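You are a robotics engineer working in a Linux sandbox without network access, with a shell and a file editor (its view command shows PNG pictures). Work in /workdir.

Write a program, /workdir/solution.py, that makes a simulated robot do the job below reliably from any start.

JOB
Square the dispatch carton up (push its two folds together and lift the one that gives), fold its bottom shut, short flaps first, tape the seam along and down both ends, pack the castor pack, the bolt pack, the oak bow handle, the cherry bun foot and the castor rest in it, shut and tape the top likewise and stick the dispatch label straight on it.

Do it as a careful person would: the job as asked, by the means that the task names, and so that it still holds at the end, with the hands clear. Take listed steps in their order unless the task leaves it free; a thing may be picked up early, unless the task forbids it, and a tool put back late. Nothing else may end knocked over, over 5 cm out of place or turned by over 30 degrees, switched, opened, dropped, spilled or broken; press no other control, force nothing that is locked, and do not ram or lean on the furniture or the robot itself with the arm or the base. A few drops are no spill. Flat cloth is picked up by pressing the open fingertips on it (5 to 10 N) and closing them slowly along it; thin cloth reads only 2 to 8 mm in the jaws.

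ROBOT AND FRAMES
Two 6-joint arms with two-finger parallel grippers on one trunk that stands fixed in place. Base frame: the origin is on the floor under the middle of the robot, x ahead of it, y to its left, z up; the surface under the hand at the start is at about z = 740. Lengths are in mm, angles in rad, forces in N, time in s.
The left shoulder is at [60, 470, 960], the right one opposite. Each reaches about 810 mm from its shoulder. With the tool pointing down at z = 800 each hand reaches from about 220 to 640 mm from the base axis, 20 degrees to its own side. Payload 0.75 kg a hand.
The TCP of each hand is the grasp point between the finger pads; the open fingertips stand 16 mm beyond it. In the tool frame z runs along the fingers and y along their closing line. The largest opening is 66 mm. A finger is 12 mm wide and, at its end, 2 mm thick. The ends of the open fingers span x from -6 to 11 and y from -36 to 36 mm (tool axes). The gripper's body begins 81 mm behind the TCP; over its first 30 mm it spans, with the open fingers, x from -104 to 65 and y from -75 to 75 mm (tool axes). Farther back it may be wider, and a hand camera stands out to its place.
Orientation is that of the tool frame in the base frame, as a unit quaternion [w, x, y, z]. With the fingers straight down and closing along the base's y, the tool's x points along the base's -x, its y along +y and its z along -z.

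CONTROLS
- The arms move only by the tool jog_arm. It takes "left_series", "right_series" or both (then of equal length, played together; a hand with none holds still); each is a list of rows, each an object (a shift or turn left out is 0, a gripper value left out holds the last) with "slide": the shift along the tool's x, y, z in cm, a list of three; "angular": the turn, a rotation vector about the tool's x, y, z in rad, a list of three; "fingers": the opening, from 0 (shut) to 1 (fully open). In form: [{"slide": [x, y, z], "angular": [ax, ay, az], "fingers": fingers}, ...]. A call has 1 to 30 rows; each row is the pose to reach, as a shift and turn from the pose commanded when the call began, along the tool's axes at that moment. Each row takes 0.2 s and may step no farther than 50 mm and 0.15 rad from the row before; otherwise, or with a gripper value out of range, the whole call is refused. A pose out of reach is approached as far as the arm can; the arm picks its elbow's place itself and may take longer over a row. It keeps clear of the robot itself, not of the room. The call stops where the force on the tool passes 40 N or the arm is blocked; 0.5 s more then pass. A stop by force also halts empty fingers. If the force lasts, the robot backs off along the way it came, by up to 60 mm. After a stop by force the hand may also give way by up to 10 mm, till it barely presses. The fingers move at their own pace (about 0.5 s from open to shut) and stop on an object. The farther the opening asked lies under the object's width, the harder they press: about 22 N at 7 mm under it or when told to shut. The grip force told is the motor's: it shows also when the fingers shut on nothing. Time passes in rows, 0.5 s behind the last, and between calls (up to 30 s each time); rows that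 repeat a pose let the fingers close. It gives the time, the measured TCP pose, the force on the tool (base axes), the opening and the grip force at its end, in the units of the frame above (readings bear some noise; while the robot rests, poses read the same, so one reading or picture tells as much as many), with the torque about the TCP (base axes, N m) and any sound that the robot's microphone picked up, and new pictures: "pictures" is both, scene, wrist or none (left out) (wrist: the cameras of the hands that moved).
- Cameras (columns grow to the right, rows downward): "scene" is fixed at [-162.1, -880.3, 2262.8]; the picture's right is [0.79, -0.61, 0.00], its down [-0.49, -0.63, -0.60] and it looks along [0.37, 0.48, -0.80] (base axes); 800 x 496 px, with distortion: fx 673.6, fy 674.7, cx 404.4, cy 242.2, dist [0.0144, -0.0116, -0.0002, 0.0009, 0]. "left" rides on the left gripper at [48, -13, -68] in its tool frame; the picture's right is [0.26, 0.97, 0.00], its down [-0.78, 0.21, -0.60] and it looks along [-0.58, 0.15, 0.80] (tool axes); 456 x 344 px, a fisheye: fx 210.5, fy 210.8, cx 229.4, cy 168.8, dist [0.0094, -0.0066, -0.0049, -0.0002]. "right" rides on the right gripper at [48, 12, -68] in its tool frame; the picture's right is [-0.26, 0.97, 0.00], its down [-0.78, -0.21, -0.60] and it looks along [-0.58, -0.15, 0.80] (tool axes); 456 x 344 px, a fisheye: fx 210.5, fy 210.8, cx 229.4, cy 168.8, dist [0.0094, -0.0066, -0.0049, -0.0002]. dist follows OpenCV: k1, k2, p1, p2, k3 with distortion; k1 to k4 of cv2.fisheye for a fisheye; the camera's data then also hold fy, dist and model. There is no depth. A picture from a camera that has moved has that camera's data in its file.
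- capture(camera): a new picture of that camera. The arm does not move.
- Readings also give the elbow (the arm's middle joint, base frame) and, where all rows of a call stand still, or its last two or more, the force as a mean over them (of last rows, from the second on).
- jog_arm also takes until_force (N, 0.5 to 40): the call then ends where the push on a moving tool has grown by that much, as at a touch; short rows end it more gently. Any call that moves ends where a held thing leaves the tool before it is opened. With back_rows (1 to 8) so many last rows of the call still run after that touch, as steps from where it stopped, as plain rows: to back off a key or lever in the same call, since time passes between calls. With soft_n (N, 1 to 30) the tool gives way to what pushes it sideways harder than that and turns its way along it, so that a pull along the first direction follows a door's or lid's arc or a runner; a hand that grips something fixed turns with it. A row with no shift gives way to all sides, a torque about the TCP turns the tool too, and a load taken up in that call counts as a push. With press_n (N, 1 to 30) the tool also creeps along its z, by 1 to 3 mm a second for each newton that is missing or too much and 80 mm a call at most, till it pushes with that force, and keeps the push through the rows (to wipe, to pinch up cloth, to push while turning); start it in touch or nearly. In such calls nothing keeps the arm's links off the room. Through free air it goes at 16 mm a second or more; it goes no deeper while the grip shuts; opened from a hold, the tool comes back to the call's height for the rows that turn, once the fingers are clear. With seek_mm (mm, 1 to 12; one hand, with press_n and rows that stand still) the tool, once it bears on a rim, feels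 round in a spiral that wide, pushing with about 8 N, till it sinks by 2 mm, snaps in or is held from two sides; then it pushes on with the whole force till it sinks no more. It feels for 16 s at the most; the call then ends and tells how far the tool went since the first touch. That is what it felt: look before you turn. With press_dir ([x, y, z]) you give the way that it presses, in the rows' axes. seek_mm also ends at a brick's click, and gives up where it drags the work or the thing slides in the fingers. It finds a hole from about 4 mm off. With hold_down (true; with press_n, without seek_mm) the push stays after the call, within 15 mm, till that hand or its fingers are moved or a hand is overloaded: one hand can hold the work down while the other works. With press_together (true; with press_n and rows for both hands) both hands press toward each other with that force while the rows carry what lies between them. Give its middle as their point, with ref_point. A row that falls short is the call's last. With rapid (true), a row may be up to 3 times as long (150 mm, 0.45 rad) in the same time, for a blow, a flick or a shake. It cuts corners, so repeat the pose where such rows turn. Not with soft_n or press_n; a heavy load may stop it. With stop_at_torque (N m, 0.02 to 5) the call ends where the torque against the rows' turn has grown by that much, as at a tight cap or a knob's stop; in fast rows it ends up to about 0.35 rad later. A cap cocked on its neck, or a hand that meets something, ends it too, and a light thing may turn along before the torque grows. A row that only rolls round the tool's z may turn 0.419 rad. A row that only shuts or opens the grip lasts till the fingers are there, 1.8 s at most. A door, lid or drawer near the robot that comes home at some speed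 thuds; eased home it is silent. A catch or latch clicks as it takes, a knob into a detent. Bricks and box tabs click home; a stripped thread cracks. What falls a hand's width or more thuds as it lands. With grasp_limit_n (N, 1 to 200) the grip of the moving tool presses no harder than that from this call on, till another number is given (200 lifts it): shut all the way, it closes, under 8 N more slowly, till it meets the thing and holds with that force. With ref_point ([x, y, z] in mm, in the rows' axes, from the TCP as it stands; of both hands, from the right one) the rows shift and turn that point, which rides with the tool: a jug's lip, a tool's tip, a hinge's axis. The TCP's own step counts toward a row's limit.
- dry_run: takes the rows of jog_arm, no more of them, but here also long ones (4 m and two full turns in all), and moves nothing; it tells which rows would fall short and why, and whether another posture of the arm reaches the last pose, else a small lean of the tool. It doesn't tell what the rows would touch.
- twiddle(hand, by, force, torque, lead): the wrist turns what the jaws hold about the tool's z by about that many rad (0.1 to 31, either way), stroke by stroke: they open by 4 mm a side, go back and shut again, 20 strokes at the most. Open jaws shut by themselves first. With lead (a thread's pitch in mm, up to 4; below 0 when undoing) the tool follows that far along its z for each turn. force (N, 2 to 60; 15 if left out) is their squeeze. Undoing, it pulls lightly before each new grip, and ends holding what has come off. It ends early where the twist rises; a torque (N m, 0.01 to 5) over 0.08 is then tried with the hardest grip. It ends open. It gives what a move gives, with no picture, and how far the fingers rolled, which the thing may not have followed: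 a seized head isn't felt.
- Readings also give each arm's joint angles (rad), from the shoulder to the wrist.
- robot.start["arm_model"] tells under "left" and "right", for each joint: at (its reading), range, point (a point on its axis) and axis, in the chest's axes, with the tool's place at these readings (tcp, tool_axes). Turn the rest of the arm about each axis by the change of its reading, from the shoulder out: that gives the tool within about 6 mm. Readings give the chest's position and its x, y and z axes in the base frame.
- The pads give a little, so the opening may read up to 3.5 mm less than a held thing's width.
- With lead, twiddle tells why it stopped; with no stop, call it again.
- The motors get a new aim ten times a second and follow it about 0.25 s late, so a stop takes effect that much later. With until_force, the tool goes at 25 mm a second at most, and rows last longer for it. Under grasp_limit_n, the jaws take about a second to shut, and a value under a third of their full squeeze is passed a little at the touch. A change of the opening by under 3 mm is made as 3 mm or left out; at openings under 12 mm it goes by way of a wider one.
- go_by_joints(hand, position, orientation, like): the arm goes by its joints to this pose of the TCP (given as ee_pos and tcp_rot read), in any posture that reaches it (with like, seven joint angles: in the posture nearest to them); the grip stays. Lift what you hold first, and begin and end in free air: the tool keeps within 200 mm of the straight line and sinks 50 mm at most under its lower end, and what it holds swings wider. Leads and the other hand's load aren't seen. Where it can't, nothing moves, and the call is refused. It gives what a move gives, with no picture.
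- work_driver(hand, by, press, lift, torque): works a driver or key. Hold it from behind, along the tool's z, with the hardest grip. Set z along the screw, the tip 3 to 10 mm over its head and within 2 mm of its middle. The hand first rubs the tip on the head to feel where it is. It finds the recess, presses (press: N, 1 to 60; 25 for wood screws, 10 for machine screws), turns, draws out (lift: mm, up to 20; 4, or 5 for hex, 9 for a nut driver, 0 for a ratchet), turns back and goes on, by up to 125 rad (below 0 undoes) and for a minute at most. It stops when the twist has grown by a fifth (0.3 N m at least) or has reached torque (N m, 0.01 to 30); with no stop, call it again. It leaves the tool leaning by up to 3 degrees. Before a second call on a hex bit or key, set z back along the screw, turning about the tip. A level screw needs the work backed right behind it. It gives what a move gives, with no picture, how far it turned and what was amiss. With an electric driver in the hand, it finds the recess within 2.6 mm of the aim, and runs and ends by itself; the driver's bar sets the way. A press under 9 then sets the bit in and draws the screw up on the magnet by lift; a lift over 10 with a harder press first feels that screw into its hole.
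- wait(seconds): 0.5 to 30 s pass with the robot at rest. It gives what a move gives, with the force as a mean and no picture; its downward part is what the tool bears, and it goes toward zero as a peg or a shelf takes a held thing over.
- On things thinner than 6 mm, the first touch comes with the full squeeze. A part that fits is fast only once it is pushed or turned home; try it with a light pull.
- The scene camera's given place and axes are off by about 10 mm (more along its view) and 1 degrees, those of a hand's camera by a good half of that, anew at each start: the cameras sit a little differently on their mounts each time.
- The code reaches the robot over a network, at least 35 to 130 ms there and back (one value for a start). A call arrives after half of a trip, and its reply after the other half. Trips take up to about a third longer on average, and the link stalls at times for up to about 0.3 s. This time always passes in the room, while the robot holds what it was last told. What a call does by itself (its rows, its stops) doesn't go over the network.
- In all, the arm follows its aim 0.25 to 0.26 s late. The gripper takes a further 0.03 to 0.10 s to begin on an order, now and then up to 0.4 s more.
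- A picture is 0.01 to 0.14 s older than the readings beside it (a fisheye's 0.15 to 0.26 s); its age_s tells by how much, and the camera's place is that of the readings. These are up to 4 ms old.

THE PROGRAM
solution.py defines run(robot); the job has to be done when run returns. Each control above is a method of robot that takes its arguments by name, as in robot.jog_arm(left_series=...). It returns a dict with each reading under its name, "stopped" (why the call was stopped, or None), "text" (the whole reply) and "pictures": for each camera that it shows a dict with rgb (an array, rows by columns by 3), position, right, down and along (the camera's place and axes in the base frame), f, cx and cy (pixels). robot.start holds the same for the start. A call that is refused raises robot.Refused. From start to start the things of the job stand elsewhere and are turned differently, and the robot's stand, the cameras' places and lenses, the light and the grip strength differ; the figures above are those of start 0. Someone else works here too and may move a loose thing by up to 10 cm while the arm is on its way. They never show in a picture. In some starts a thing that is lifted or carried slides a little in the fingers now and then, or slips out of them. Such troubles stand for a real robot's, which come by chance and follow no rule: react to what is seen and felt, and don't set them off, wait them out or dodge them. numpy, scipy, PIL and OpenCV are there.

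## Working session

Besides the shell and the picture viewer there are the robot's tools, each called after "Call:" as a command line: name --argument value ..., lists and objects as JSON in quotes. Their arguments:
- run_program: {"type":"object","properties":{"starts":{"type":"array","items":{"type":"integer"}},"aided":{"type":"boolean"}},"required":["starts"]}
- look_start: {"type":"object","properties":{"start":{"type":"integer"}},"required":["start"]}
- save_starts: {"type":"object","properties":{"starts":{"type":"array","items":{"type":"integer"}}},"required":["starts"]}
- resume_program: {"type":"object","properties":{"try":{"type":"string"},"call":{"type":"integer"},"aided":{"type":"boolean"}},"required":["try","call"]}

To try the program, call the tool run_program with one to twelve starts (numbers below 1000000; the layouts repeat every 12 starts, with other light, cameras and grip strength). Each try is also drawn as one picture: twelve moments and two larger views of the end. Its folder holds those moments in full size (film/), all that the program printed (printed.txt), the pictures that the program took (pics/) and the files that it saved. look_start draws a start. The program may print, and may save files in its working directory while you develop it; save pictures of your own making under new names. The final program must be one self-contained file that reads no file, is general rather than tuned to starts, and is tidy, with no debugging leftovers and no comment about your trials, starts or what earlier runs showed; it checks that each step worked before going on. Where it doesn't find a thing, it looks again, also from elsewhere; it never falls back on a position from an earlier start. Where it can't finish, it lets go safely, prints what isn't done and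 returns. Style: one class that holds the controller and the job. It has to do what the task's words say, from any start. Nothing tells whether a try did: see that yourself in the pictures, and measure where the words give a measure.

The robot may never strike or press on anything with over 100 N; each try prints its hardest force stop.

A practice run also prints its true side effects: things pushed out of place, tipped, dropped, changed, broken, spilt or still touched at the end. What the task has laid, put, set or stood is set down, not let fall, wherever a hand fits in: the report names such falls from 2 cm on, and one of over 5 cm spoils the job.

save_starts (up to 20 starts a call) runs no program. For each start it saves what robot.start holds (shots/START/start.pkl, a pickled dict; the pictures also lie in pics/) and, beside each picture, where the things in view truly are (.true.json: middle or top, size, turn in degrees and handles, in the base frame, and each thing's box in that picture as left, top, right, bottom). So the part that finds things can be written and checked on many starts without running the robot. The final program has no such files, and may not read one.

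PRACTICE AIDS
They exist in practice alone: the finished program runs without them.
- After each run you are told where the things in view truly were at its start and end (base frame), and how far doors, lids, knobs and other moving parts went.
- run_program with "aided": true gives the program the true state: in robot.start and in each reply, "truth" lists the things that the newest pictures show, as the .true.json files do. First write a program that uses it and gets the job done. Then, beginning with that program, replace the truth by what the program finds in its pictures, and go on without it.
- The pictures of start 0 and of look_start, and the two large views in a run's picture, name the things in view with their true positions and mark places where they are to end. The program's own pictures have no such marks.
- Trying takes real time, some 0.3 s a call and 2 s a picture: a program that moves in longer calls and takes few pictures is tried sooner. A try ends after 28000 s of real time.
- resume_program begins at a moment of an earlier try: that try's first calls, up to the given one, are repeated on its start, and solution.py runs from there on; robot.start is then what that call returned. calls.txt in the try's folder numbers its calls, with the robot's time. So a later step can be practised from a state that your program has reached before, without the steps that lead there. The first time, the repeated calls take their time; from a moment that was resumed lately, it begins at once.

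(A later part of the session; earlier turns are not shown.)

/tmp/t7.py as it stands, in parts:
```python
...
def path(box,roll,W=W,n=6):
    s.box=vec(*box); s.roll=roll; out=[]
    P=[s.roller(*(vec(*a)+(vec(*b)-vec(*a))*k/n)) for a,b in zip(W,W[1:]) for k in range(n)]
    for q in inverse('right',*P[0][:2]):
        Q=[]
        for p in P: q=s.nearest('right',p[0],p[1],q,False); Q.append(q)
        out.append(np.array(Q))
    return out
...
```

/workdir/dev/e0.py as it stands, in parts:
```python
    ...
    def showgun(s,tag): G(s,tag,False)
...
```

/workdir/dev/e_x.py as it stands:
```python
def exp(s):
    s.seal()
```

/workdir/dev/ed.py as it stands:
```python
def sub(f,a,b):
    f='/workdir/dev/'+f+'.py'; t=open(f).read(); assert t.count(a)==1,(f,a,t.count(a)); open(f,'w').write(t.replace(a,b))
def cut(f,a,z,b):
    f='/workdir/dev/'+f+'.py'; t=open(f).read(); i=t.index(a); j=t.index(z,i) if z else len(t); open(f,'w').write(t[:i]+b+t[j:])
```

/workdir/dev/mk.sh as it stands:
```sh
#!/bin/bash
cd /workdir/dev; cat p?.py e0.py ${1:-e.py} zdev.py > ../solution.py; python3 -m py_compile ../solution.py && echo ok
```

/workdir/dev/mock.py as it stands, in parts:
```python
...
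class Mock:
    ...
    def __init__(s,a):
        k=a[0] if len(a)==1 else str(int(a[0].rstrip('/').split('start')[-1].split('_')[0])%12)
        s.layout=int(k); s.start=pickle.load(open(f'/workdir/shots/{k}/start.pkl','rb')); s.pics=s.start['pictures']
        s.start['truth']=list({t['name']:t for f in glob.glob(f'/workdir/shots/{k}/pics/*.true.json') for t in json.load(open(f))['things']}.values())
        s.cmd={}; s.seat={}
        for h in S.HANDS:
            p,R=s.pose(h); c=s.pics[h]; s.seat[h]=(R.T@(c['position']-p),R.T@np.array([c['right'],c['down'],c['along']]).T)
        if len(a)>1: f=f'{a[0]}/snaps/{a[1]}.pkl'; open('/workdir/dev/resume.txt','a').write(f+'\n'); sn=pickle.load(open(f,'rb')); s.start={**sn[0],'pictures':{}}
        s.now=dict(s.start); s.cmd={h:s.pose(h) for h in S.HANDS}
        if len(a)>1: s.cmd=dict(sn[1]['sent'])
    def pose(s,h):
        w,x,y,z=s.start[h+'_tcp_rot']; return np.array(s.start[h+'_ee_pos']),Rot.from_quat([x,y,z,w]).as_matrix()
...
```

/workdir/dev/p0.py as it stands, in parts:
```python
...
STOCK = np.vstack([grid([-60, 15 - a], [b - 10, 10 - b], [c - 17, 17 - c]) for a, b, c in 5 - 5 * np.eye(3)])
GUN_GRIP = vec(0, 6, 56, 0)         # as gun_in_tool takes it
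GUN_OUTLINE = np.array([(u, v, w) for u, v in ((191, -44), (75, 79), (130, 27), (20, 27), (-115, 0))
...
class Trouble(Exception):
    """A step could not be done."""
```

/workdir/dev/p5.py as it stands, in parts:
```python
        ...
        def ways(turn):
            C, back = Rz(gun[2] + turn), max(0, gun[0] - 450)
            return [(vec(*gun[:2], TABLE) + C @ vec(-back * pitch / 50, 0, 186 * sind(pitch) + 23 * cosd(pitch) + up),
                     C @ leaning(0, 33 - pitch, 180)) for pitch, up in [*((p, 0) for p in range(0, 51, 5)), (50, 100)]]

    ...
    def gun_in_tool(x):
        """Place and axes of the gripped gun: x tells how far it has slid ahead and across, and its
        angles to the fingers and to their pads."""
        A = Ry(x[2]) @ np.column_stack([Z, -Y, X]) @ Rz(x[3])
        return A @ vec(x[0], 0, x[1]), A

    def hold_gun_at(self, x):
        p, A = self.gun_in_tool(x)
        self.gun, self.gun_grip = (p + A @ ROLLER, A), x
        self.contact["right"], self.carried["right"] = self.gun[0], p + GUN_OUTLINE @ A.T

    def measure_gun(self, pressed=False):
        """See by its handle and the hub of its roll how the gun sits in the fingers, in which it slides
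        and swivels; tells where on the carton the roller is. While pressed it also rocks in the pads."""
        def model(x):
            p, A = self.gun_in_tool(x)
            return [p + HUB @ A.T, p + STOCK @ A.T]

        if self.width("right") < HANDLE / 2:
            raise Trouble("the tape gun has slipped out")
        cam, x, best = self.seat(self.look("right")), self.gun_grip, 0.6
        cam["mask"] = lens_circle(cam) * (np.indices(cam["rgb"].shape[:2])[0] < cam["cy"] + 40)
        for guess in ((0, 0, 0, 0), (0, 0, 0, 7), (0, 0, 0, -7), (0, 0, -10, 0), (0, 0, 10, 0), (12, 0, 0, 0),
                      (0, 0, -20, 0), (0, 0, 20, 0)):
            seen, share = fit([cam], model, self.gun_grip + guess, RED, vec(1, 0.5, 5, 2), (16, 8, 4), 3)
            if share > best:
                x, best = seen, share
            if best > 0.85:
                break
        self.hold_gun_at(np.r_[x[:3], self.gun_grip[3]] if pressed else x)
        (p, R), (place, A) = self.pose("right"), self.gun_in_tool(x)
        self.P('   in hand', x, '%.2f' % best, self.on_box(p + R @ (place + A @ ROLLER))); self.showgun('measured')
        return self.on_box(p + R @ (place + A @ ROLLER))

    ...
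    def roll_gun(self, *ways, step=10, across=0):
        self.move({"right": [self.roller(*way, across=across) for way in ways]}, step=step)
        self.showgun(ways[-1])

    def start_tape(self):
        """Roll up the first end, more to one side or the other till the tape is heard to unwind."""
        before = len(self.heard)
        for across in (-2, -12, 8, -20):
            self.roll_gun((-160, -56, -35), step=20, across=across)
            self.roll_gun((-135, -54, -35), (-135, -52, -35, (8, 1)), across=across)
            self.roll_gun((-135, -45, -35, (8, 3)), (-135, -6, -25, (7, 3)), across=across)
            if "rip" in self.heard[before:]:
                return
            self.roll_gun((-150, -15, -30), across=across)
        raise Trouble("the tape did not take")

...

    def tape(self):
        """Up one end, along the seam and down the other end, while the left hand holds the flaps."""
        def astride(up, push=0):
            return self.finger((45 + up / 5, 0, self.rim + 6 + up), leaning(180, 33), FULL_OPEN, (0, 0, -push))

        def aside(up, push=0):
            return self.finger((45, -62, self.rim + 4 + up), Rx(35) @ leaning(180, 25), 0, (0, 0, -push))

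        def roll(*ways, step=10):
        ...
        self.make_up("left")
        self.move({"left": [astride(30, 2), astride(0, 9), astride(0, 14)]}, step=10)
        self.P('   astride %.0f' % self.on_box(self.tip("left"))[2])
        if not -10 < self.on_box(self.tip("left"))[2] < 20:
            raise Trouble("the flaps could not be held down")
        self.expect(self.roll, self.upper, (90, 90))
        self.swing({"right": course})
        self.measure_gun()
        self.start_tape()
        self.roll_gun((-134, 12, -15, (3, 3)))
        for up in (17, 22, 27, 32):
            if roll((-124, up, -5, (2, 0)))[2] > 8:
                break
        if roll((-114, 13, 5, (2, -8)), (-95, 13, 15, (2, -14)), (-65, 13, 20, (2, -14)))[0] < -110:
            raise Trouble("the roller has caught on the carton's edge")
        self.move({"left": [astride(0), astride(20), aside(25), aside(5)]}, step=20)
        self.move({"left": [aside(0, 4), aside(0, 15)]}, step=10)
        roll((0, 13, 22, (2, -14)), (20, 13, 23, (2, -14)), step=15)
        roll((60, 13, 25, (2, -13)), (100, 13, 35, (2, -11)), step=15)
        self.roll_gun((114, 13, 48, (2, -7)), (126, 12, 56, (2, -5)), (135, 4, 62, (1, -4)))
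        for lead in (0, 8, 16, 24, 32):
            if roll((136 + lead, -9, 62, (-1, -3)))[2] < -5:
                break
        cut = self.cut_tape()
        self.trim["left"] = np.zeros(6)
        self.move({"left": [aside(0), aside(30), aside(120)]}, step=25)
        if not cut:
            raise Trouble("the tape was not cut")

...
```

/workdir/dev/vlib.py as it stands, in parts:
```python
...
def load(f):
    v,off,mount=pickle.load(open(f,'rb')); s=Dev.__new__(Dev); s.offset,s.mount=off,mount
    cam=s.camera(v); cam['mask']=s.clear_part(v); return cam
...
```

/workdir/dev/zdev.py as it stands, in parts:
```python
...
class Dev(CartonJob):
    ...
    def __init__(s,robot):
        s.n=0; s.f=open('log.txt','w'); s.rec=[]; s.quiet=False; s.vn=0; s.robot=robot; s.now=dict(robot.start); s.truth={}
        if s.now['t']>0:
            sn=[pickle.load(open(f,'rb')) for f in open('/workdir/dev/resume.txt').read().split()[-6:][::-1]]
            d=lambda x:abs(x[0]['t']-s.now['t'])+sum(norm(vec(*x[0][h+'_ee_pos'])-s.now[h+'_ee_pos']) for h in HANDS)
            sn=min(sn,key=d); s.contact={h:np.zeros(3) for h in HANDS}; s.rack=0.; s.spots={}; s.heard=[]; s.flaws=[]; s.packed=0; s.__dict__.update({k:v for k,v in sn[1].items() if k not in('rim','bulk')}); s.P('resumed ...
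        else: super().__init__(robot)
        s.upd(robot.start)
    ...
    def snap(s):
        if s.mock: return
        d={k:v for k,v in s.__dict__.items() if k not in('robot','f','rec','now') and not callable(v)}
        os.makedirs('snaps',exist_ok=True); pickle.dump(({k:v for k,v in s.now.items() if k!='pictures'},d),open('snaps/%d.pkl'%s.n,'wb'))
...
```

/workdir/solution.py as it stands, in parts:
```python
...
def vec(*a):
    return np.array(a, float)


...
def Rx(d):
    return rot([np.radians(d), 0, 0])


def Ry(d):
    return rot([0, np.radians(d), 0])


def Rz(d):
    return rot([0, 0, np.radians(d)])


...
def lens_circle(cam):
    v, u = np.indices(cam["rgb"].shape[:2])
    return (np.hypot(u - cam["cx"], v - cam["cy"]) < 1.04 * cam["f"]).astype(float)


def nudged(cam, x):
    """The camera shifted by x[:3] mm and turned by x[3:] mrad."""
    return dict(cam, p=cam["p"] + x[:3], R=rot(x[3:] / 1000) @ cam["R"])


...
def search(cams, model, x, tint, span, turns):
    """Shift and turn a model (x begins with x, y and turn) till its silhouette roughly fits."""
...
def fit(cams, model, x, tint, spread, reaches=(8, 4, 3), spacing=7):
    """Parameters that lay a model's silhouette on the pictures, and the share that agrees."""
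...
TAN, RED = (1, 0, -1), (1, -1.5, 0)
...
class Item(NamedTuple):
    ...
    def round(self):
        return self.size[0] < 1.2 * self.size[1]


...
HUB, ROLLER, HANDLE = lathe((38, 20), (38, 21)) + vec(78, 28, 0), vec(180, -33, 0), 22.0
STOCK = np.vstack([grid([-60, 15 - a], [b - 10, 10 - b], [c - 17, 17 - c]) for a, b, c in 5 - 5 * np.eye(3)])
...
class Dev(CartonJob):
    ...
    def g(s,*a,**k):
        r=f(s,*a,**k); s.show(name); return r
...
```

Call:
resume_program --try "092_start54" --call 99 --aided true

```text
start 54: the program ran to its end; ended at 481 s after 163 calls; force stops 0; side effects: none; picture: runs/094_start54/film.png
truly, at the start (base frame, mm): castor pack middle [709.0, 243.0, 757.0], turned -111.0 degrees; dispatch carton inside top [445.0, 40.0, 828.0], turned -90.0 degrees; bolt pack middle [554.0, 308.0, 755.0], turned 55.0 degrees; oak bow handle middle [440.0, 267.0, 755.0], turned -149.0 degrees; cherry bun foot middle [407.0, 397.0, 759.0], turned -148.0 degrees; castor rest middle [327.0, 278.0, 749.0], turned -41.0 degrees; dispatch label middle [575.0, -490.0, 815.0], turned -90.0 degrees; dispatch carton back bottom flap middle [396.0, -130.0, 752.0], turned to 0.0 degrees (shut 90.0, open 0.0); dispatch carton front bottom flap middle [396.0, 40.0, 742.0], turned to 0.0 degrees (shut 90.0, open 0.0); dispatch carton left bottom flap middle [400.0, 75.0, 749.0], turned to 0.0 degrees (shut 90.0, open 0.0); dispatch carton right bottom flap middle [400.0, -165.0, 745.0], turned to -0.0 degrees (shut 90.0, open 0.0); dispatch carton back wall middle [490.0, -130.0, 752.0], turned to 178.0 degrees (shut 90.0, open 0.0); dispatch carton left wall middle [490.0, 75.0, 749.0], turned to 2.0 degrees (shut 90.0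, open 0.0); dispatch carton right wall middle [490.0, -165.0, 745.0], turned to 2.0 degrees (shut 90.0, open 0.0); dispatch carton back top flap middle [584.0, -130.0, 752.0], turned to 0.0 degrees (shut 90.0, open 0.0); dispatch carton left top flap middle [580.0, 75.0, 749.0], turned to 0.0 degrees (shut 90.0, open 0.0)
truly, at the end (base frame, mm): dispatch carton middle [368.0, -161.0, 876.0], turned -44.0 degrees; castor pack middle [709.0, 243.0, 757.0], turned -111.0 degrees; dispatch carton inside top [428.0, -99.0, 921.0], turned -44.0 degrees; bolt pack middle [554.0, 308.0, 755.0], turned 55.0 degrees; oak bow handle middle [440.0, 267.0, 755.0], turned -149.0 degrees; cherry bun foot middle [407.0, 397.0, 759.0], turned -148.0 degrees; castor rest middle [327.0, 278.0, 749.0], turned -41.0 degrees; dispatch label middle [575.0, -490.0, 815.0], turned -90.0 degrees; dispatch carton right bottom flap middle [486.0, -155.0, 923.0], turned to 90.0 degrees (shut 90.0, open 0.0); dispatch carton right wall middle [517.0, -186.0, 876.0], turned to 88.6 degrees (shut 90.0, open 0.0); dispatch carton left bottom flap middle [372.0, -46.0, 923.0], turned to 90.0 degrees (shut 90.0, open 0.0); dispatch carton front bottom flap middle [398.0, -131.0, 927.0], turned to 90.2 degrees (shut 90.0, open 0.0); dispatch carton back bottom flap middle [461.0, -71.0, 927.0], turned to 90.3 degrees (shut 90.0, open 0.0); dispatch carton left wall middle [342.0, -16.0, 876.0], turned to 88.6 degrees (shut 90.0, open 0.0); dispatch carton back wall middle [491.0, -40.0, 876.0], turned to 91.4 degrees (shut 90.0, open 0.0); dispatch carton right top flap middle [517.0, -186.0, 787.0], turned to -0.0 degrees (shut 90.0, open 0.0)
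truly, parts that move: dispatch carton back bottom flap turns from 90 (shut) to 0 (open) degrees: 0 at the start, 0 to 90.3 on the way, 90.3 at the end; dispatch carton front bottom flap turns from 90 (shut) to 0 (open) degrees: 0 at the start, -0.3 to 90.3 on the way, 90.2 at the end; dispatch carton left bottom flap turns from 90 (shut) to 0 (open) degrees: 0 at the start, 0 to 147.3 on the way, 90 at the end; dispatch carton right bottom flap turns from 90 (shut) to 0 (open) degrees: -0 at the start, -0 to 147.1 on the way, 90 at the end; dispatch carton back wall turns from 90 (shut) to 0 (open) degrees: 178 at the start, 45 to 178 on the way, 91.4 at the end; dispatch carton left wall turns from 90 (shut) to 0 (open) degrees: 2 at the start, 2 to 135 on the way, 88.6 at the end; dispatch carton right wall turns from 90 (shut) to 0 (open) degrees: 2 at the start, 2 to 135 on the way, 88.6 at the end; dispatch carton back top flap turns from 90 (shut) to 0 (open) degrees: 0 at the start, 0 to 8.2 on the way, 0.4 at the end
```

Call:
resume_program --try "092_start50" --call 99 --aided true

```text
start 50: the program ran to its end; ended at 389 s after 113 calls; force stops 0; side effects: none; picture: runs/095_start50/film.png
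truly, at the start (base frame, mm): dispatch carton middle [503.0, 18.0, 742.0], turned -106.0 degrees; castor pack middle [547.0, 270.0, 757.0], turned 10.0 degrees; dispatch carton inside top [460.0, 31.0, 828.0], turned -106.0 degrees; bolt pack middle [555.0, 386.0, 755.0], turned 56.0 degrees; oak bow handle middle [428.0, 295.0, 755.0], turned -97.0 degrees; cherry bun foot middle [360.0, 216.0, 759.0], turned -51.0 degrees; castor rest middle [354.0, 338.0, 749.0], turned 138.0 degrees; dispatch label middle [678.0, -512.0, 815.0], turned -82.0 degrees; dispatch carton back bottom flap middle [365.0, -118.0, 752.0], turned to 0.0 degrees (shut 90.0, open 0.0); dispatch carton left bottom flap middle [426.0, 77.0, 749.0], turned to 0.0 degrees (shut 90.0, open 0.0); dispatch carton front bottom flap middle [413.0, 45.0, 742.0], turned to 0.0 degrees (shut 90.0, open 0.0); dispatch carton back wall middle [455.0, -145.0, 752.0], turned to 178.0 degrees (shut 90.0, open 0.0); dispatch carton left wall middle [513.0, 52.0, 749.0], turned to 2.0 degrees (shut 90.0, open 0.0); dispatch carton back top flap middle [545.0, -171.0, 752.0], turned to 0.0 degrees (shut 90.0, open 0.0); dispatch carton left top flap middle [599.0, 26.0, 749.0], turned to 0.0 degrees (shut 90.0, open 0.0); dispatch carton front top flap middle [593.0, -8.0, 742.0], turned to 0.0 degrees (shut 90.0, open 0.0)
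truly, at the end (base frame, mm): dispatch carton middle [368.0, -146.0, 876.0], turned -45.0 degrees; castor pack middle [547.0, 270.0, 757.0], turned 10.0 degrees; dispatch carton inside top [430.0, -85.0, 921.0], turned -45.0 degrees; bolt pack middle [555.0, 386.0, 755.0], turned 56.0 degrees; oak bow handle middle [428.0, 295.0, 755.0], turned -97.0 degrees; cherry bun foot middle [360.0, 216.0, 759.0], turned -51.0 degrees; castor rest middle [354.0, 338.0, 749.0], turned 138.0 degrees; dispatch label middle [678.0, -512.0, 815.0], turned -82.0 degrees; dispatch carton right bottom flap middle [484.0, -140.0, 923.0], turned to 90.0 degrees (shut 90.0, open 0.0); dispatch carton right wall middle [515.0, -170.0, 876.0], turned to 90.6 degrees (shut 90.0, open 0.0); dispatch carton left bottom flap middle [374.0, -28.0, 923.0], turned to 90.0 degrees (shut 90.0, open 0.0); dispatch carton front bottom flap middle [399.0, -115.0, 927.0], turned to 90.2 degrees (shut 90.0, open 0.0); dispatch carton back bottom flap middle [459.0, -52.0, 927.0], turned to 90.3 degrees (shut 90.0, open 0.0); dispatch carton left wall middle [343.0, 3.0, 876.0], turned to 90.6 degrees (shut 90.0, open 0.0); dispatch carton back wall middle [490.0, -22.0, 876.0], turned to 89.4 degrees (shut 90.0, open 0.0); dispatch carton right top flap middle [515.0, -170.0, 787.0], turned to -0.0 degrees (shut 90.0, open 0.0)
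truly, parts that move: dispatch carton back bottom flap turns from 90 (shut) to 0 (open) degrees: 0 at the start, -1.4 to 90.3 on the way, 90.3 at the end; dispatch carton left bottom flap turns from 90 (shut) to 0 (open) degrees: 0 at the start, 0 to 147.4 on the way, 90 at the end; dispatch carton front bottom flap turns from 90 (shut) to 0 (open) degrees: 0 at the start, -1.5 to 90.3 on the way, 90.2 at the end; dispatch carton back wall turns from 90 (shut) to 0 (open) degrees: 178 at the start, 45 to 178 on the way, 89.4 at the end; dispatch carton left wall turns from 90 (shut) to 0 (open) degrees: 2 at the start, 2 to 135 on the way, 90.6 at the end; dispatch carton back top flap turns from 90 (shut) to 0 (open) degrees: 0 at the start, -0.6 to 4.7 on the way, -0 at the end; dispatch carton left top flap turns from 90 (shut) to 0 (open) degrees: 0 at the start, 0 to 0 on the way, -0 at the end; dispatch carton front top flap turns from 90 (shut) to 0 (open) degrees: 0 at the start, 0 to 7.1 on the way, 1.4 at the end
```

```bash
cd /workdir && for d in runs/094_* runs/095_*; do echo $d; grep -v -E "in hand|near|find|view|fit" $d/log.txt | cut -c1-130 | sed 's/model \[[^]]*\]//; s/  */ /g'; done
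```

```text
runs/094_start54
resumed 99 0.7
109 measured g54 tw-0.9 true [-318. 120. -70.] F [-0.4 -1.6 -5.6]
 astride 4
116 measured g53 tw-1.4 true [-173. 1. -3.] F [ 3.9 4.5 -4.5]
117 (-160, -56, -35) g53 tw-1.2 true [-151. -2. -57.] F [-3.8 -3.8 -4. ]
118 (-135, -52, -35, (8, 1)) g56 tw10.2 true [-136. 2. -70.] F [-7.1 -2.5 -5.1]
 >> 119 heard: rip
119 (-135, -6, -25, (7, 3)) g57 tw10.6 true [-135. 3. -14.] F [-3.3 0.2 -6.6]
120 (-134, 12, -15, (3, 3)) g53 tw-0.9 true [-103. -5. 18.] F [-2.4 -3.9 -3.2]
121 (-124, 17, -5, (2, 0)) g53 tw-0.8 true [-101. -3. 15.] F [-1.5 -4. -3.1]
122 measured g53 tw-0.4 true [-103. -1. 14.] F [-1.5 -4. -3.1]
 >> 123 heard: snap, rip, rip
123 (-65, 13, 20, (2, -14)) g54 tw-0.5 true [-47. 5. 12.] F [-0.4 -0.1 6.4]
124 measured g54 tw-0.5 true [-47. 5. 12.] F [-0.4 -0.1 6.4]
 >> 127 heard: rip, rip
127 (20, 13, 23, (2, -14)) g56 tw3.3 true [25. 3. 12.] F [-1.8 1.5 5.5]
128 measured g56 tw3.0 true [26. 2. 12.] F [-1.8 1.5 5.5]
 >> 129 heard: rip, rip
129 (100, 13, 35, (2, -11)) g56 tw3.2 true [111. 4. 12.] F [-2.5 1.9 2.2]
130 measured g56 tw2.9 true [111. 5. 12.] F [-2.5 1.9 2.2]
131 (135, 4, 62, (1, -4)) g57 tw-0.8 true [151. 12. -4.] F [-4.2 3.6 -4.2]
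132 (136, -9, 62, (-1, -3)) g57 tw-1.4 true [151. 9. -16.] F [ 0.8 0.5 -2.5]
133 measured g57 tw-0.8 true [150. 9. -15.] F [ 0.8 0.5 -2.5]
134 (135, -50, 62, (-9, -2)) g62 tw-8.6 true [138. 11. -67.] F [ 4.3 -1.1 -2.7]
 >> 135 heard: snap
135 (135, -52, 52, (-9, -1)) g62 tw-10.1 true [139. 10. -70.] F [ 4.2 -4. -4.5]
136 (170, 20, 30) g55 tw-7.6 true [199. 0. 15.] F [ 0.4 0.4 -4.9]
140 measured g41 tw-3.5 true [-375. 76. 6.] F [-0.2 -0.6 -2.6]
 glow [36. 35. 34. 33. 34. 34. 34. 35. 34. 33. 31. 0. -0. -1. 2. 2. 2.]
 !! bare
163 measured g53 tw-1.2 true [-313. 122. -72.] F [-0.2 -0.8 -6. ]
 astride 4
170 measured g52 tw-1.2 true [-176. -2. -2.] F [ 3.3 3.5 -6.1]
171 (-160, -56, -35) g52 tw-1.5 true [-151. -0. -54.] F [-4.1 -3.9 -5.1]
172 (-135, -52, -35, (8, 1)) g53 tw8.5 true [-135. -2. -67.] F [-6.8 -2.3 -5. ]
 >> 173 heard: rip, rip
173 (-135, -6, -25, (7, 3)) g53 tw9.9 true [-135. -5. -15.] F [-4.7 -0.3 -6.2]
174 (-134, 12, -15, (3, 3)) g49 tw0.1 true [-105. -14. 18.] F [-2.5 -4.9 -2.5]
175 (-124, 17, -5, (2, 0)) g50 tw-0.6 true [-102. -8. 15.] F [-2.2 -2.9 -2. ]
176 measured g50 tw-0.2 true [-104. -6. 15.] F [-2.2 -2.9 -2. ]
 >> 177 heard: rip, rip
177 (-65, 13, 20, (2, -14)) g51 tw-0.4 true [-49. 1. 12.] F [-1.5 -1.3 8. ]
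178 measured g51 tw-0.4 true [-49. 1. 12.] F [-1.5 -1.3 8. ]
 >> 181 heard: rip, rip
181 (20, 13, 23, (2, -14)) g53 tw4.2 true [23. 4. 12.] F [-2. 2. 4.6]
182 measured g53 tw4.2 true [23. 4. 12.] F [-2. 2. 4.6]
 >> 183 heard: rip
183 (100, 13, 35, (2, -11)) g54 tw4.4 true [109. 4. 12.] F [-2.5 3.1 0.8]
184 measured g54 tw4.4 true [109. 4. 12.] F [-2.5 3.1 0.8]
185 (135, 4, 62, (1, -4)) g55 tw-1.0 true [152. 9. -4.] F [-4. 3.9 -4.8]
186 (136, -9, 62, (-1, -3)) g55 tw-1.7 true [152. 6. -16.] F [ 0.3 -0.1 -2.4]
187 measured g54 tw-1.5 true [152. 4. -16.] F [ 0.3 -0.1 -2.4]
188 (135, -50, 62, (-9, -2)) g59 tw-7.9 true [137. 6. -66.] F [ 3.7 -0.4 -2.3]
 >> 189 heard: snap
189 (135, -52, 52, (-9, -1)) g59 tw-9.9 true [138. 6. -71.] F [ 6.8 -4.8 -4.5]
190 (170, 20, 30) g52 tw-7.0 true [195. -3. 11.] F [ 0.4 0.5 -6.3]
194 measured g41 tw-5.4 true [-377. 77. 5.] F [-0.5 -0.8 -2.3]
 glow [35. 35. 34. 34. 34. 34. 34. 34. 34. 34. 33. 35. 35. 33. 1. 1. 1.]
 !! bare
217 measured g53 tw-0.8 true [-310. 121. -74.] F [-0.6 -0.2 -5.6]
 astride 4
224 measured g50 tw-1.3 true [-175. -3. -2.] F [ 3.9 3.9 -5.6]
225 (-160, -56, -35) g51 tw-0.6 true [-152. 2. -57.] F [-4.9 -4.1 -4.3]
226 (-135, -52, -35, (8, 1)) g50 tw8.4 true [-135. -3. -66.] F [-7.2 -3. -4.5]
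 >> 227 heard: rip
227 (-135, -6, -25, (7, 3)) g51 tw9.2 true [-134. -5. -13.] F [-3.6 -0.3 -5.2]
228 (-134, 12, -15, (3, 3)) g48 tw-0.0 true [-105. -12. 17.] F [-2.9 -4. -2.6]
229 (-124, 17, -5, (2, 0)) g49 tw-0.0 true [-105. -5. 14.] F [-1.4 -4.5 -2.6]
230 measured g48 tw-0.4 true [-104. -6. 15.] F [-1.4 -4.5 -2.6]
 >> 231 heard: rip, rip
231 (-65, 13, 20, (2, -14)) g50 tw-0.5 true [-48. 3. 11.] F [-1.5 -2.2 6.3]
232 measured g50 tw-0.5 true [-48. 3. 11.] F [-1.5 -2.2 6.3]
 >> 235 heard: rip, rip
235 (20, 13, 23, (2, -14)) g51 tw4.4 true [21. 2. 13.] F [-1.8 1.9 3.7]
236 measured g51 tw4.4 true [21. 2. 13.] F [-1.8 1.9 3.7]
 >> 237 heard: rip, rip
237 (100, 13, 35, (2, -11)) g51 tw3.4 true [112. 4. 11.] F [-2.3 3.7 0.7]
238 measured g52 tw3.7 true [111. 5. 11.] F [-2.3 3.7 0.7]
239 (135, 4, 62, (1, -4)) g53 tw-1.4 true [152. 6. -4.] F [-2.6 3.6 -4.2]
240 (136, -9, 62, (-1, -3)) g53 tw-1.3 true [150. 3. -15.] F [ 0.3 -0.5 -3. ]
241 measured g53 tw-1.3 true [150. 3. -15.] F [ 0.3 -0.5 -3. ]
 >> 242 heard: rip
242 (135, -50, 62, (-9, -2)) g55 tw-7.8 true [136. -5. -66.] F [ 4.2 0.2 -2.8]
243 (135, -52, 52, (-9, -1)) g56 tw-9.8 true [137. -4. -70.] F [ 6.8 -3.8 -5.6]
 >> 244 heard: snap
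244 (135, -52, 48, (-9, -1)) g56 tw-10.1 true [139. -5. -68.] F [ 7.5 -4.1 -4.2]
245 (170, 20, 30) g52 tw-7.9 true [200. -5. 12.] F [ 0.2 0.1 -5.4]
249 measured g41 tw-5.2 true [-373. 84. 3.] F [ 0.8 -0. -2.6]
 glow [35. 35. 34. 34. 34. 34. 33. 34. 35. 36. 34. 38. 36. 34. 32. 22. 2.]
 !! bare
[262] seal t=481.1 C[368, -161, 876] y-44 t90 a=88.6 babo=90 fbo=90 lbo=90 rbo=90 
real 492 s, sim 481 s
runs/095_start50
resumed 99 1.2
109 measured g55 tw-0.7 true [-323. 112. -69.] F [-0. -0.6 -5.4]
 astride 6
116 measured g55 tw-0.8 true [-177. -0. -0.] F [ 2.2 2.8 -4. ]
117 (-160, -56, -35) g55 tw-1.2 true [-148. 4. -53.] F [-3.2 -4.7 -4.8]
118 (-135, -52, -35, (8, 1)) g57 tw9.8 true [-135. 5. -65.] F [-8.6 -3.6 -4.4]
119 (-135, -6, -25, (7, 3)) g58 tw12.0 true [-137. 6. -17.] F [-3.2 0.6 -6.4]
120 (-150, -15, -30) g50 tw0.7 true [-143. -11. -15.] F [ 3.3 3.2 -5.1]
121 (-160, -56, -35) g50 tw0.7 true [-150. -22. -56.] F [ 3.6 3.5 -5. ]
122 (-135, -52, -35, (8, 1)) g51 tw8.7 true [-134. -22. -70.] F [-9. -4.5 -5.5]
 >> 123 heard: rip
123 (-135, -6, -25, (7, 3)) g52 tw11.1 true [-136. -22. -22.] F [-4.4 0.6 -6.1]
124 (-134, 12, -15, (3, 3)) g50 tw7.2 true [-131. -15. 5.] F [-3.7 -4.2 -1.4]
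 >> 125 heard: rip
125 (-124, 17, -5, (2, 0)) g49 tw5.5 true [-127. -15. 7.] F [-1.9 -3.8 -2.8]
126 measured g49 tw5.5 true [-127. -15. 7.] F [-1.9 -3.8 -2.8]
 >> 127 heard: rip
127 (-65, 13, 20, (2, -14)) g46 tw13.6 true [-135. 15. -6.] F [-9.5 -4.8 -3.9]
128 measured g46 tw13.3 true [-134. 17. -7.] F [-9.5 -4.8 -3.9]
 >> 129 heard: snap
131 (20, 13, 23, (2, -14)) g44 tw2.8 true [-136. 36. -20.] F [-5.6 3.3 -5.5]
132 measured g43 tw3.1 true [-137. 35. -20.] F [-5.6 3.3 -5.5]
133 (100, 13, 35, (2, -11)) g47 tw8.6 true [-49. 38. 13.] F [-3.2 3.3 -2.8]
134 measured g47 tw8.6 true [-49. 38. 13.] F [-3.2 3.3 -2.8]
 !! lay_tape the right hand cannot reach [ 218. 122. 1056.]
144 measured g44 tw0.1 true [-589. 96. 15.] F [-3.4 -2.9 -2.7]
[158] shift t=299.4 C[365, -141, 876] y-45 t90 a=90.6 babo=90 fbo=90 lbo=90 rbo=90 
168 measured g56 tw-0.3 true [-321. 121. -69.] F [ 0.2 -0.2 -5.3]
 astride 6
175 measured g55 tw-1.3 true [-170. -2. 2.] F [ 3.8 4.4 -5.2]
176 (-160, -56, -35) g54 tw-1.0 true [-144. 1. -53.] F [-3.6 -3.9 -3.5]
177 (-135, -52, -35, (8, 1)) g56 tw10.4 true [-135. 2. -71.] F [-8.1 -4.6 -5.1]
 >> 178 heard: rip
178 (-135, -6, -25, (7, 3)) g56 tw11.8 true [-135. -0. -15.] F [-6.2 -1.9 -4.7]
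179 (-134, 12, -15, (3, 3)) g50 tw-0.8 true [-99. -13. 18.] F [-2.7 -4.4 -2.3]
180 (-124, 17, -5, (2, 0)) g50 tw-0.9 true [-93. -11. 13.] F [-2.2 -4.7 -3. ]
181 measured g50 tw-0.9 true [-93. -11. 13.] F [-2.2 -4.7 -3. ]
 >> 182 heard: rip, rip
182 (-65, 13, 20, (2, -14)) g51 tw-0.5 true [-42. -1. 12.] F [-0.9 -0.5 7.7]
183 measured g51 tw-0.5 true [-42. -1. 12.] F [-0.9 -0.5 7.7]
 >> 186 heard: rip
186 (20, 13, 23, (2, -14)) g52 tw1.0 true [38. 1. 12.] F [-2. 1.9 7.3]
187 measured g52 tw0.7 true [39. -1. 12.] F [-2. 1.9 7.3]
 >> 188 heard: rip, rip
188 (100, 13, 35, (2, -11)) g53 tw2.2 true [117. 3. 11.] F [-2.5 1.6 3. ]
189 measured g53 tw2.2 true [117. 3. 11.] F [-2.5 1.6 3. ]
190 (135, 4, 62, (1, -4)) g52 tw-0.9 true [156. 6. -11.] F [-4.6 3.7 -6. ]
191 (136, -9, 62, (-1, -3)) g52 tw-0.6 true [152. 2. -19.] F [ 0.1 -0.4 -3.1]
192 measured g52 tw-0.6 true [152. 2. -19.] F [ 0.1 -0.4 -3.1]
 >> 193 heard: rip
193 (135, -50, 62, (-9, -2)) g57 tw-7.9 true [138. 9. -69.] F [ 3.2 -0.8 -2.5]
 >> 194 heard: snap
194 (135, -52, 52, (-9, -1)) g57 tw-8.9 true [140. 10. -74.] F [ 7.7 -4.7 -4.8]
195 (170, 20, 30) g53 tw-8.0 true [207. 8. 10.] F [ 0.2 -0.2 -6.5]
199 measured g41 tw-3.7 true [-443. 52. 1.] F [ 1.4 -0.3 -2.6]
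 glow [36. 34. 34. 32. 32. 31. 31. 31. 32. 31. 32. 31. 36. 32. 35. 35. 33.]
[212] seal t=388.8 C[368, -146, 876] y-45 t90 a=90.6 babo=90 fbo=90 lbo=90 rbo=90 
real 248 s, sim 389 s
```

```bash
cd /workdir && grep -B1 -E "^(126|128|132|134) measured" runs/095_start50/log.txt | cut -c1-130; cat > /tmp/gm.py <<'E'
# offline test of measure_gun fits against truth
import sys,pickle,glob,re,numpy as np,time
sys.path.insert(0,'/workdir'); import solution as S
from solution import *
data=[]
for d in sys.argv[1:]:
    L=open(d+'/log.txt').read().split('\n'); prev=None
    for i,l in enumerate(L):
        if ' measured ' in l and 'in hand' in L[i-1]:
            n=int(l.split()[0]); v,off,mount=pickle.load(open(f'{d}/views/{n:03d}_r.pkl','rb'))
            t=v['truth'].get('red tape gun')
            x=vec(*map(float,re.search(r'\[(.*?)\]',L[i-1]).group(1).split()))
            tw=float(re.search(r'tw(\S+)',l).group(1)); g=float(re.search(r' g(\d+)',l).group(1))
            if abs(tw)<2.5: prev=x,g,tw
            elif prev is not None and abs(tw)>5 and g>43: data.append((d[-2:],n,v,mount,prev,x,g,tw))
pickle.dump(data,open('/tmp/gm.pkl','wb')); print(len(data))
E
python3 /tmp/gm.py runs/092_start* runs/095_start50 runs/088_start4[0-7]
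```

```text
   in hand [ 1.7 18.1 43.3  8.5] 0.82 [-139.4  -25.     9.4]
126 measured g49 tw5.5 true [-127.  -15.    7.] model [-119.  -25.   14.] F [-1.9 -3.8 -2.8]
--
   in hand [ 1.7 18.1 43.3  1.9] 0.60 [-96.   14.4 -12.6]
128 measured g46 tw13.3 true [-134.   17.   -7.] model [-96.  14. -13.] F [-9.5 -4.8 -3.9]
--
   in hand [11.2 18.  42.6  3.9] 0.94 [  3.    7.4 -17.9]
132 measured g43 tw3.1 true [-137.   35.  -20.] model [ 10.   7. -20.] F [-5.6  3.3 -5.5]
--
   in hand [11.2 18.  42.6  1.9] 0.60 [115.6   4.5   1.6]
134 measured g47 tw8.6 true [-49.  38.  13.] model [116.   5.   2.] F [-3.2  3.3 -2.8]
43
```

```bash
cd /workdir && cat > /tmp/gm2.py <<'E'
import sys,pickle,numpy as np,time
sys.path.insert(0,'/workdir'); import solution as S
from solution import *
data=pickle.load(open('/tmp/gm.pkl','rb'))
def gin(x):
    A=Ry(x[2])@np.column_stack([Z,-Y,X])@Rz(x[3])@Rx(x[4] if len(x)>4 else 0); return A@vec(x[0],0,x[1]),A
def model(x):
    p,A=gin(x); return [p+HUB@A.T,p+STOCK@A.T]
def run(guesses,spread,stop=.85):
    out=[]
    for st,n,v,mount,(x0,g0,tw0),xx,g,tw in data:
        cam=nudged(dict(v,p=v['seat'][0],R=v['seat'][1]),mount['right']); cam['mask']=lens_circle(cam)*(np.indices(cam['rgb'].shape[:2])[0]<cam['cy']+40)
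        x0=np.r_[x0,0][:len(spread)]; best,x=.5,x0
        for gs in guesses:
            seen,share=fit([cam],model,x0+np.r_[gs,0][:len(spread)],RED,vec(*spread),(16,8,4),3)
            if share>best: x,best=seen,share
            if best>stop: break
        out.append([tw,best,x[2]-x0[2]-(g-g0),x[3]-x0[3]-(tw-tw0),x[0]-x0[0],x[1]-x0[1],x[-1]])
    o=np.array(out); b=np.abs(o[:,0])>9
    print('small',o[~b].mean(0).round(1),o[~b].std(0).round(1)[1:],'\nlarge',b.sum(),o[b].mean(0).round(1),o[b].std(0).round(1)[1:],o[b,1].round(2))
G=((0,0,0,0),(0,0,0,7),(0,0,0,-7),(0,0,-10,0),(0,0,10,0))
run(G,(1,.5,5,2))
G=((0,0,0,0),(0,0,0,7),(0,0,0,12),(0,0,0,-7),(0,0,0,-12))
run(G,(1,.5,5,2)); run(G,(1,.5,5,2,2),.9)
E
python3 /tmp/gm2.py
```

```text
small [ 6.9  0.9 -0.9 -0.   1.5 -0.   8.8] [0.1 2.2 0.6 1.3 2.4 1.2] 
large 10 [10.4  0.8  4.3 -0.5  2.9 -2.6 12.1] [0.1 5.6 2.7 3.4 5.2 2.1] [0.9 0.7 0.8 0.7 0.7 0.7 0.7 0.9 0.9 0.5]
small [ 6.9  0.9 -0.9 -0.   1.5 -0.   8.8] [0.1 2.2 0.6 1.3 2.4 1.2] 
large 10 [10.4  0.7  4.2 -0.7  2.8 -2.7 12. ] [0.1 4.5 4.6 2.3 3.5 3.9] [0.9 0.7 0.7 0.7 0.7 0.7 0.7 0.9 0.9 0.5]
small [ 6.9  0.9  0.6 -0.4  2.  -0.8 -0.9] [0.1 2.8 0.6 2.7 2.8 1.5] 
large 10 [10.4  0.9  2.8 -0.2  3.9 -1.4 -5. ] [0.  2.9 0.5 3.7 1.7 3.5] [0.9 0.9 0.9 0.9 0.9 0.9 0.9 0.9 0.9 0.9]
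```

```bash
cd /workdir && python3 - <<'E'
import sys; sys.path.insert(0,'/workdir/dev')
from ed import *
sub('p0','GUN_GRIP = vec(0, 6, 56, 0)         # as','GUN_GRIP = vec(0, 6, 56, 0, 0)      # as')
sub('p5','''x tells how far it has slid ahead and across, and its
        angles to the fingers and to their pads."""
        A = Ry(x[2]) @ np.column_stack([Z, -Y, X]) @ Rz(x[3])''','''x tells how far it has slid ahead and across, its
        angle to the fingers, and how far it has rocked and rolled between their pads."""
        A = Ry(x[2]) @ np.column_stack([Z, -Y, X]) @ Rz(x[3]) @ Rx(x[4])''')
cut('p5','''        for guess in ((0, 0, 0, 0), (0, 0, 0, 7)''','''        (p, R), (place, A) = self.pose("right"), self.gun_in_tool(x)''','''        for ahead, swivel, rock in ((0, 0, 0), (0, 0, 7), (0, 0, -7), (0, 0, 12), (0, -10, 0), (0, 10, 0), (12, 0, 0),
                                    (0, -20, 0), (0, 20, 0)):
            seen, share = fit([cam], model, self.gun_grip + (ahead, 0, swivel, rock, 0), RED,
                              vec(1, 0.5, 5, 2, 2 if abs(rock) > 5 else 0.1), (16, 8, 4), 3)
            if share > best:
                x, best = seen, share
            if best > 0.85:
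                break
        if not pressed:
            self.hold_gun_at(np.r_[x[:4], 0])
        elif x is self.gun_grip:
            raise Trouble("the tape gun is wrenched in the hand")
        elif abs(x[3] - self.gun_grip[3]) < 6:
            self.hold_gun_at(np.r_[x[:3], self.gun_grip[3:]])
''')
cut('p5','''    def start_tape(self):''','''    def tape(self):''','''    def start_tape(self, extra):
        """Roll up the first end, ever harder till the tape is heard to unwind."""
        before = len(self.heard)
        for push, across in ((8 + extra, -2), (11 + extra, -6), (11 + extra, 6)):
            self.roll_gun((-160, -56, -35), step=20, across=across)
            self.roll_gun((-135, -54, -35), (-135, -52, -35, (push, 1)), across=across)
            self.roll_gun((-135, -45, -35, (push, 3)), (-135, -6, -25, (push - 1, 3)), across=across)
            if "rip" in self.heard[before:]:
                self.roll_gun((-135, 3, -20, (push - 3, 3)), (-134, 12 + extra / 2, -15, (3, 3)))
                return
            self.roll_gun((-150, -15, -30), across=across)
            self.measure_gun()
        raise Trouble("the tape did not take")

    def cut_tape(self, extra):
        """Roll down the last end, where the push swivels the gun sideways, and lean it back onto
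        its blade. Tells whether the tape was heard to snap."""
        self.roll_gun((135, -12, 62, (-9 - extra, -2)), (135, -48, 62, (-9 - extra, -2)), across=-6 - extra)
        before = len(self.heard)
        for lean, push in ((52, 7), (48, 7), (44, 7), (40, 7), (36, 7), (44, 10), (50, 10), (40, 10), (34, 10),
                           (44, 13), (52, 13), (40, 13)):
            if "snap" not in self.heard[before:]:
                self.roll_gun((135, -50, lean, (-push - extra, -1)), across=-6 - extra)
        self.roll_gun((165, -50, 35), (170, 20, 30), step=20)
        return "snap" in self.heard[before:]

''')
sub('p5','''        self.start_tape()
        self.roll_gun((-134, 12, -15, (3, 3)))
''','''        extra = np.clip(15 - 0.45 * self.now["right_finger_force"], 0, 6)   # a weak grip lets the gun give way
        self.start_tape(extra)
''')
sub('p5','self.cut_tape()','self.cut_tape(extra)')
sub('p5','self.showgun(ways[-1])','self.showgun(ways[-1][:3])')
sub('zdev',"s.packed=0; s.__dict__.update({k:v for k,v in sn[1].items() if k not in('rim','bulk')});","s.packed=0; s.__dict__.update({k:v for k,v in sn[1].items() if k not in('rim','bulk')}); s.gun_grip=s.gun_grip if s.gun_grip is None else np.r_[s.gun_grip,0][:5];")
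E
cat > dev/tl <<'E'
#!/bin/sh
for d in "$@"; do echo $d; grep -v -E "in hand|near|find|view|fit|measured" $d/log.txt | cut -c1-150 | sed 's/model \[[^]]*\]//; s/  */ /g; s/np.float64//g; s/\.\([] ]\)/\1/g' | tr '\n' '|' | sed 's/| >> [0-9]* heard://g' | tr '|' '\n'; done
E
chmod +x dev/tl; sh dev/mk.sh e_x.py && python3 dev/mock.py runs/092_start50 99 && python3 dev/mock.py runs/092_start54 99
```

```text
ok
real 1 s, sim 285 s
real 1 s, sim 290 s
```

Call:
resume_program --try "092_start54" --call 99 --aided true

```text
start 54: the program ran to its end; ended at 295 s after 54 calls; force stops 0; side effects: none; picture: runs/096_start54/film.png
truly, at the start (base frame, mm): castor pack middle [709.0, 243.0, 757.0], turned -111.0 degrees; dispatch carton inside top [445.0, 40.0, 828.0], turned -90.0 degrees; bolt pack middle [554.0, 308.0, 755.0], turned 55.0 degrees; oak bow handle middle [440.0, 267.0, 755.0], turned -149.0 degrees; cherry bun foot middle [407.0, 397.0, 759.0], turned -148.0 degrees; castor rest middle [327.0, 278.0, 749.0], turned -41.0 degrees; dispatch label middle [575.0, -490.0, 815.0], turned -90.0 degrees; dispatch carton back bottom flap middle [396.0, -130.0, 752.0], turned to 0.0 degrees (shut 90.0, open 0.0); dispatch carton front bottom flap middle [396.0, 40.0, 742.0], turned to 0.0 degrees (shut 90.0, open 0.0); dispatch carton left bottom flap middle [400.0, 75.0, 749.0], turned to 0.0 degrees (shut 90.0, open 0.0); dispatch carton right bottom flap middle [400.0, -165.0, 745.0], turned to -0.0 degrees (shut 90.0, open 0.0); dispatch carton back wall middle [490.0, -130.0, 752.0], turned to 178.0 degrees (shut 90.0, open 0.0); dispatch carton left wall middle [490.0, 75.0, 749.0], turned to 2.0 degrees (shut 90.0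, open 0.0); dispatch carton right wall middle [490.0, -165.0, 745.0], turned to 2.0 degrees (shut 90.0, open 0.0); dispatch carton back top flap middle [584.0, -130.0, 752.0], turned to 0.0 degrees (shut 90.0, open 0.0); dispatch carton left top flap middle [580.0, 75.0, 749.0], turned to 0.0 degrees (shut 90.0, open 0.0)
truly, at the end (base frame, mm): dispatch carton middle [362.0, -153.0, 876.0], turned -45.0 degrees; castor pack middle [709.0, 243.0, 757.0], turned -111.0 degrees; dispatch carton inside top [423.0, -91.0, 921.0], turned -45.0 degrees; bolt pack middle [554.0, 308.0, 755.0], turned 55.0 degrees; oak bow handle middle [440.0, 267.0, 755.0], turned -149.0 degrees; cherry bun foot middle [407.0, 397.0, 759.0], turned -148.0 degrees; castor rest middle [327.0, 278.0, 749.0], turned -41.0 degrees; dispatch label middle [575.0, -490.0, 815.0], turned -90.0 degrees; dispatch carton right bottom flap middle [481.0, -147.0, 923.0], turned to 90.1 degrees (shut 90.0, open 0.0); dispatch carton right wall middle [511.0, -178.0, 876.0], turned to 88.8 degrees (shut 90.0, open 0.0); dispatch carton left bottom flap middle [368.0, -38.0, 923.0], turned to 90.1 degrees (shut 90.0, open 0.0); dispatch carton front bottom flap middle [393.0, -122.0, 927.0], turned to 90.3 degrees (shut 90.0, open 0.0); dispatch carton back bottom flap middle [457.0, -63.0, 927.0], turned to 90.3 degrees (shut 90.0, open 0.0); dispatch carton left wall middle [338.0, -6.0, 876.0], turned to 88.8 degrees (shut 90.0, open 0.0); dispatch carton back wall middle [487.0, -32.0, 876.0], turned to 91.2 degrees (shut 90.0, open 0.0); dispatch carton right top flap middle [511.0, -179.0, 787.0], turned to -0.0 degrees (shut 90.0, open 0.0)
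truly, parts that move: dispatch carton back bottom flap turns from 90 (shut) to 0 (open) degrees: 0 at the start, 0 to 90.3 on the way, 90.3 at the end; dispatch carton front bottom flap turns from 90 (shut) to 0 (open) degrees: 0 at the start, 0 to 90.3 on the way, 90.3 at the end; dispatch carton left bottom flap turns from 90 (shut) to 0 (open) degrees: 0 at the start, 0 to 90.1 on the way, 90.1 at the end; dispatch carton right bottom flap turns from 90 (shut) to 0 (open) degrees: -0 at the start, -0 to 90.2 on the way, 90.1 at the end; dispatch carton back wall turns from 90 (shut) to 0 (open) degrees: 178 at the start, 91.2 to 178 on the way, 91.2 at the end; dispatch carton left wall turns from 90 (shut) to 0 (open) degrees: 2 at the start, 2 to 88.8 on the way, 88.8 at the end; dispatch carton right wall turns from 90 (shut) to 0 (open) degrees: 2 at the start, 2 to 88.8 on the way, 88.8 at the end; dispatch carton back top flap turns from 90 (shut) to 0 (open) degrees: 0 at the start, 0 to 1.2 on the way, 1.1 at the end
```

```bash
cd /workdir && dev/tl runs/096_*
```

```text
runs/096_start54
resumed 99 0.8
 astride 4
117 (-160, -56, -35) g52 tw-0.5 true [-154 -1 -59] F [-4.2 -4.2 -5.1]
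118 (-135, -52, -35) g55 tw12.1 true [-135 -0 -72] F [-11.6 -3.6 -4.9] rip
119 (-135, -6, -25) g55 tw12.8 true [-136 -3 -19] F [-7.6 0.5 -7.2] rip
120 (-134, (14.4825), -15) g50 tw-0.3 true [-106 -12 18] F [-2.8 -4.4 -2.7]
121 (-124, 17, -5) g51 tw-0.8 true [-104 -6 13] F [-2.1 -4.5 -2.6] rip, rip
123 (-65, 13, 20) g53 tw-0.6 true [-51 2 12] F [-2.2 -1.8 8.5] rip, rip
127 (20, 13, 23) g54 tw2.5 true [26 4 12] F [-1.9 1.1 5.6] rip, rip
129 (100, 13, 35) g54 tw2.8 true [108 6 12] F [-2.4 1.8 2.8]
131 (135, 4, 62) g55 tw-1.7 true [150 12 -8] F [-4.3 3.8 -4.1]
132 (136, -9, 62) g55 tw-1.8 true [150 9 -18] F [ 0.1 1.1 -2.4] rip
134 (135, -48, 62) g56 tw-11.9 true [138 -3 -72] F [ 7.5 0.3 -2.3] snap
135 (135, -50, 52) g57 tw-12.4 true [140 -2 -73] F [ 8.6 -3.8 -4.8]
136 (170, 20, 30) g51 tw-7.8 true [199 -4 15] F [ 0.6 0.3 -4.9]
 glow [36 35 33 34 33 34 35 34 35 34 33 37 35 34 34 32 33]
[153] seal t=294.6 C[362, -153, 876] y-45 t90 a=88.8 babo=90 fbo=90 lbo=90 rbo=90 
real 146 s, sim 295 s
```

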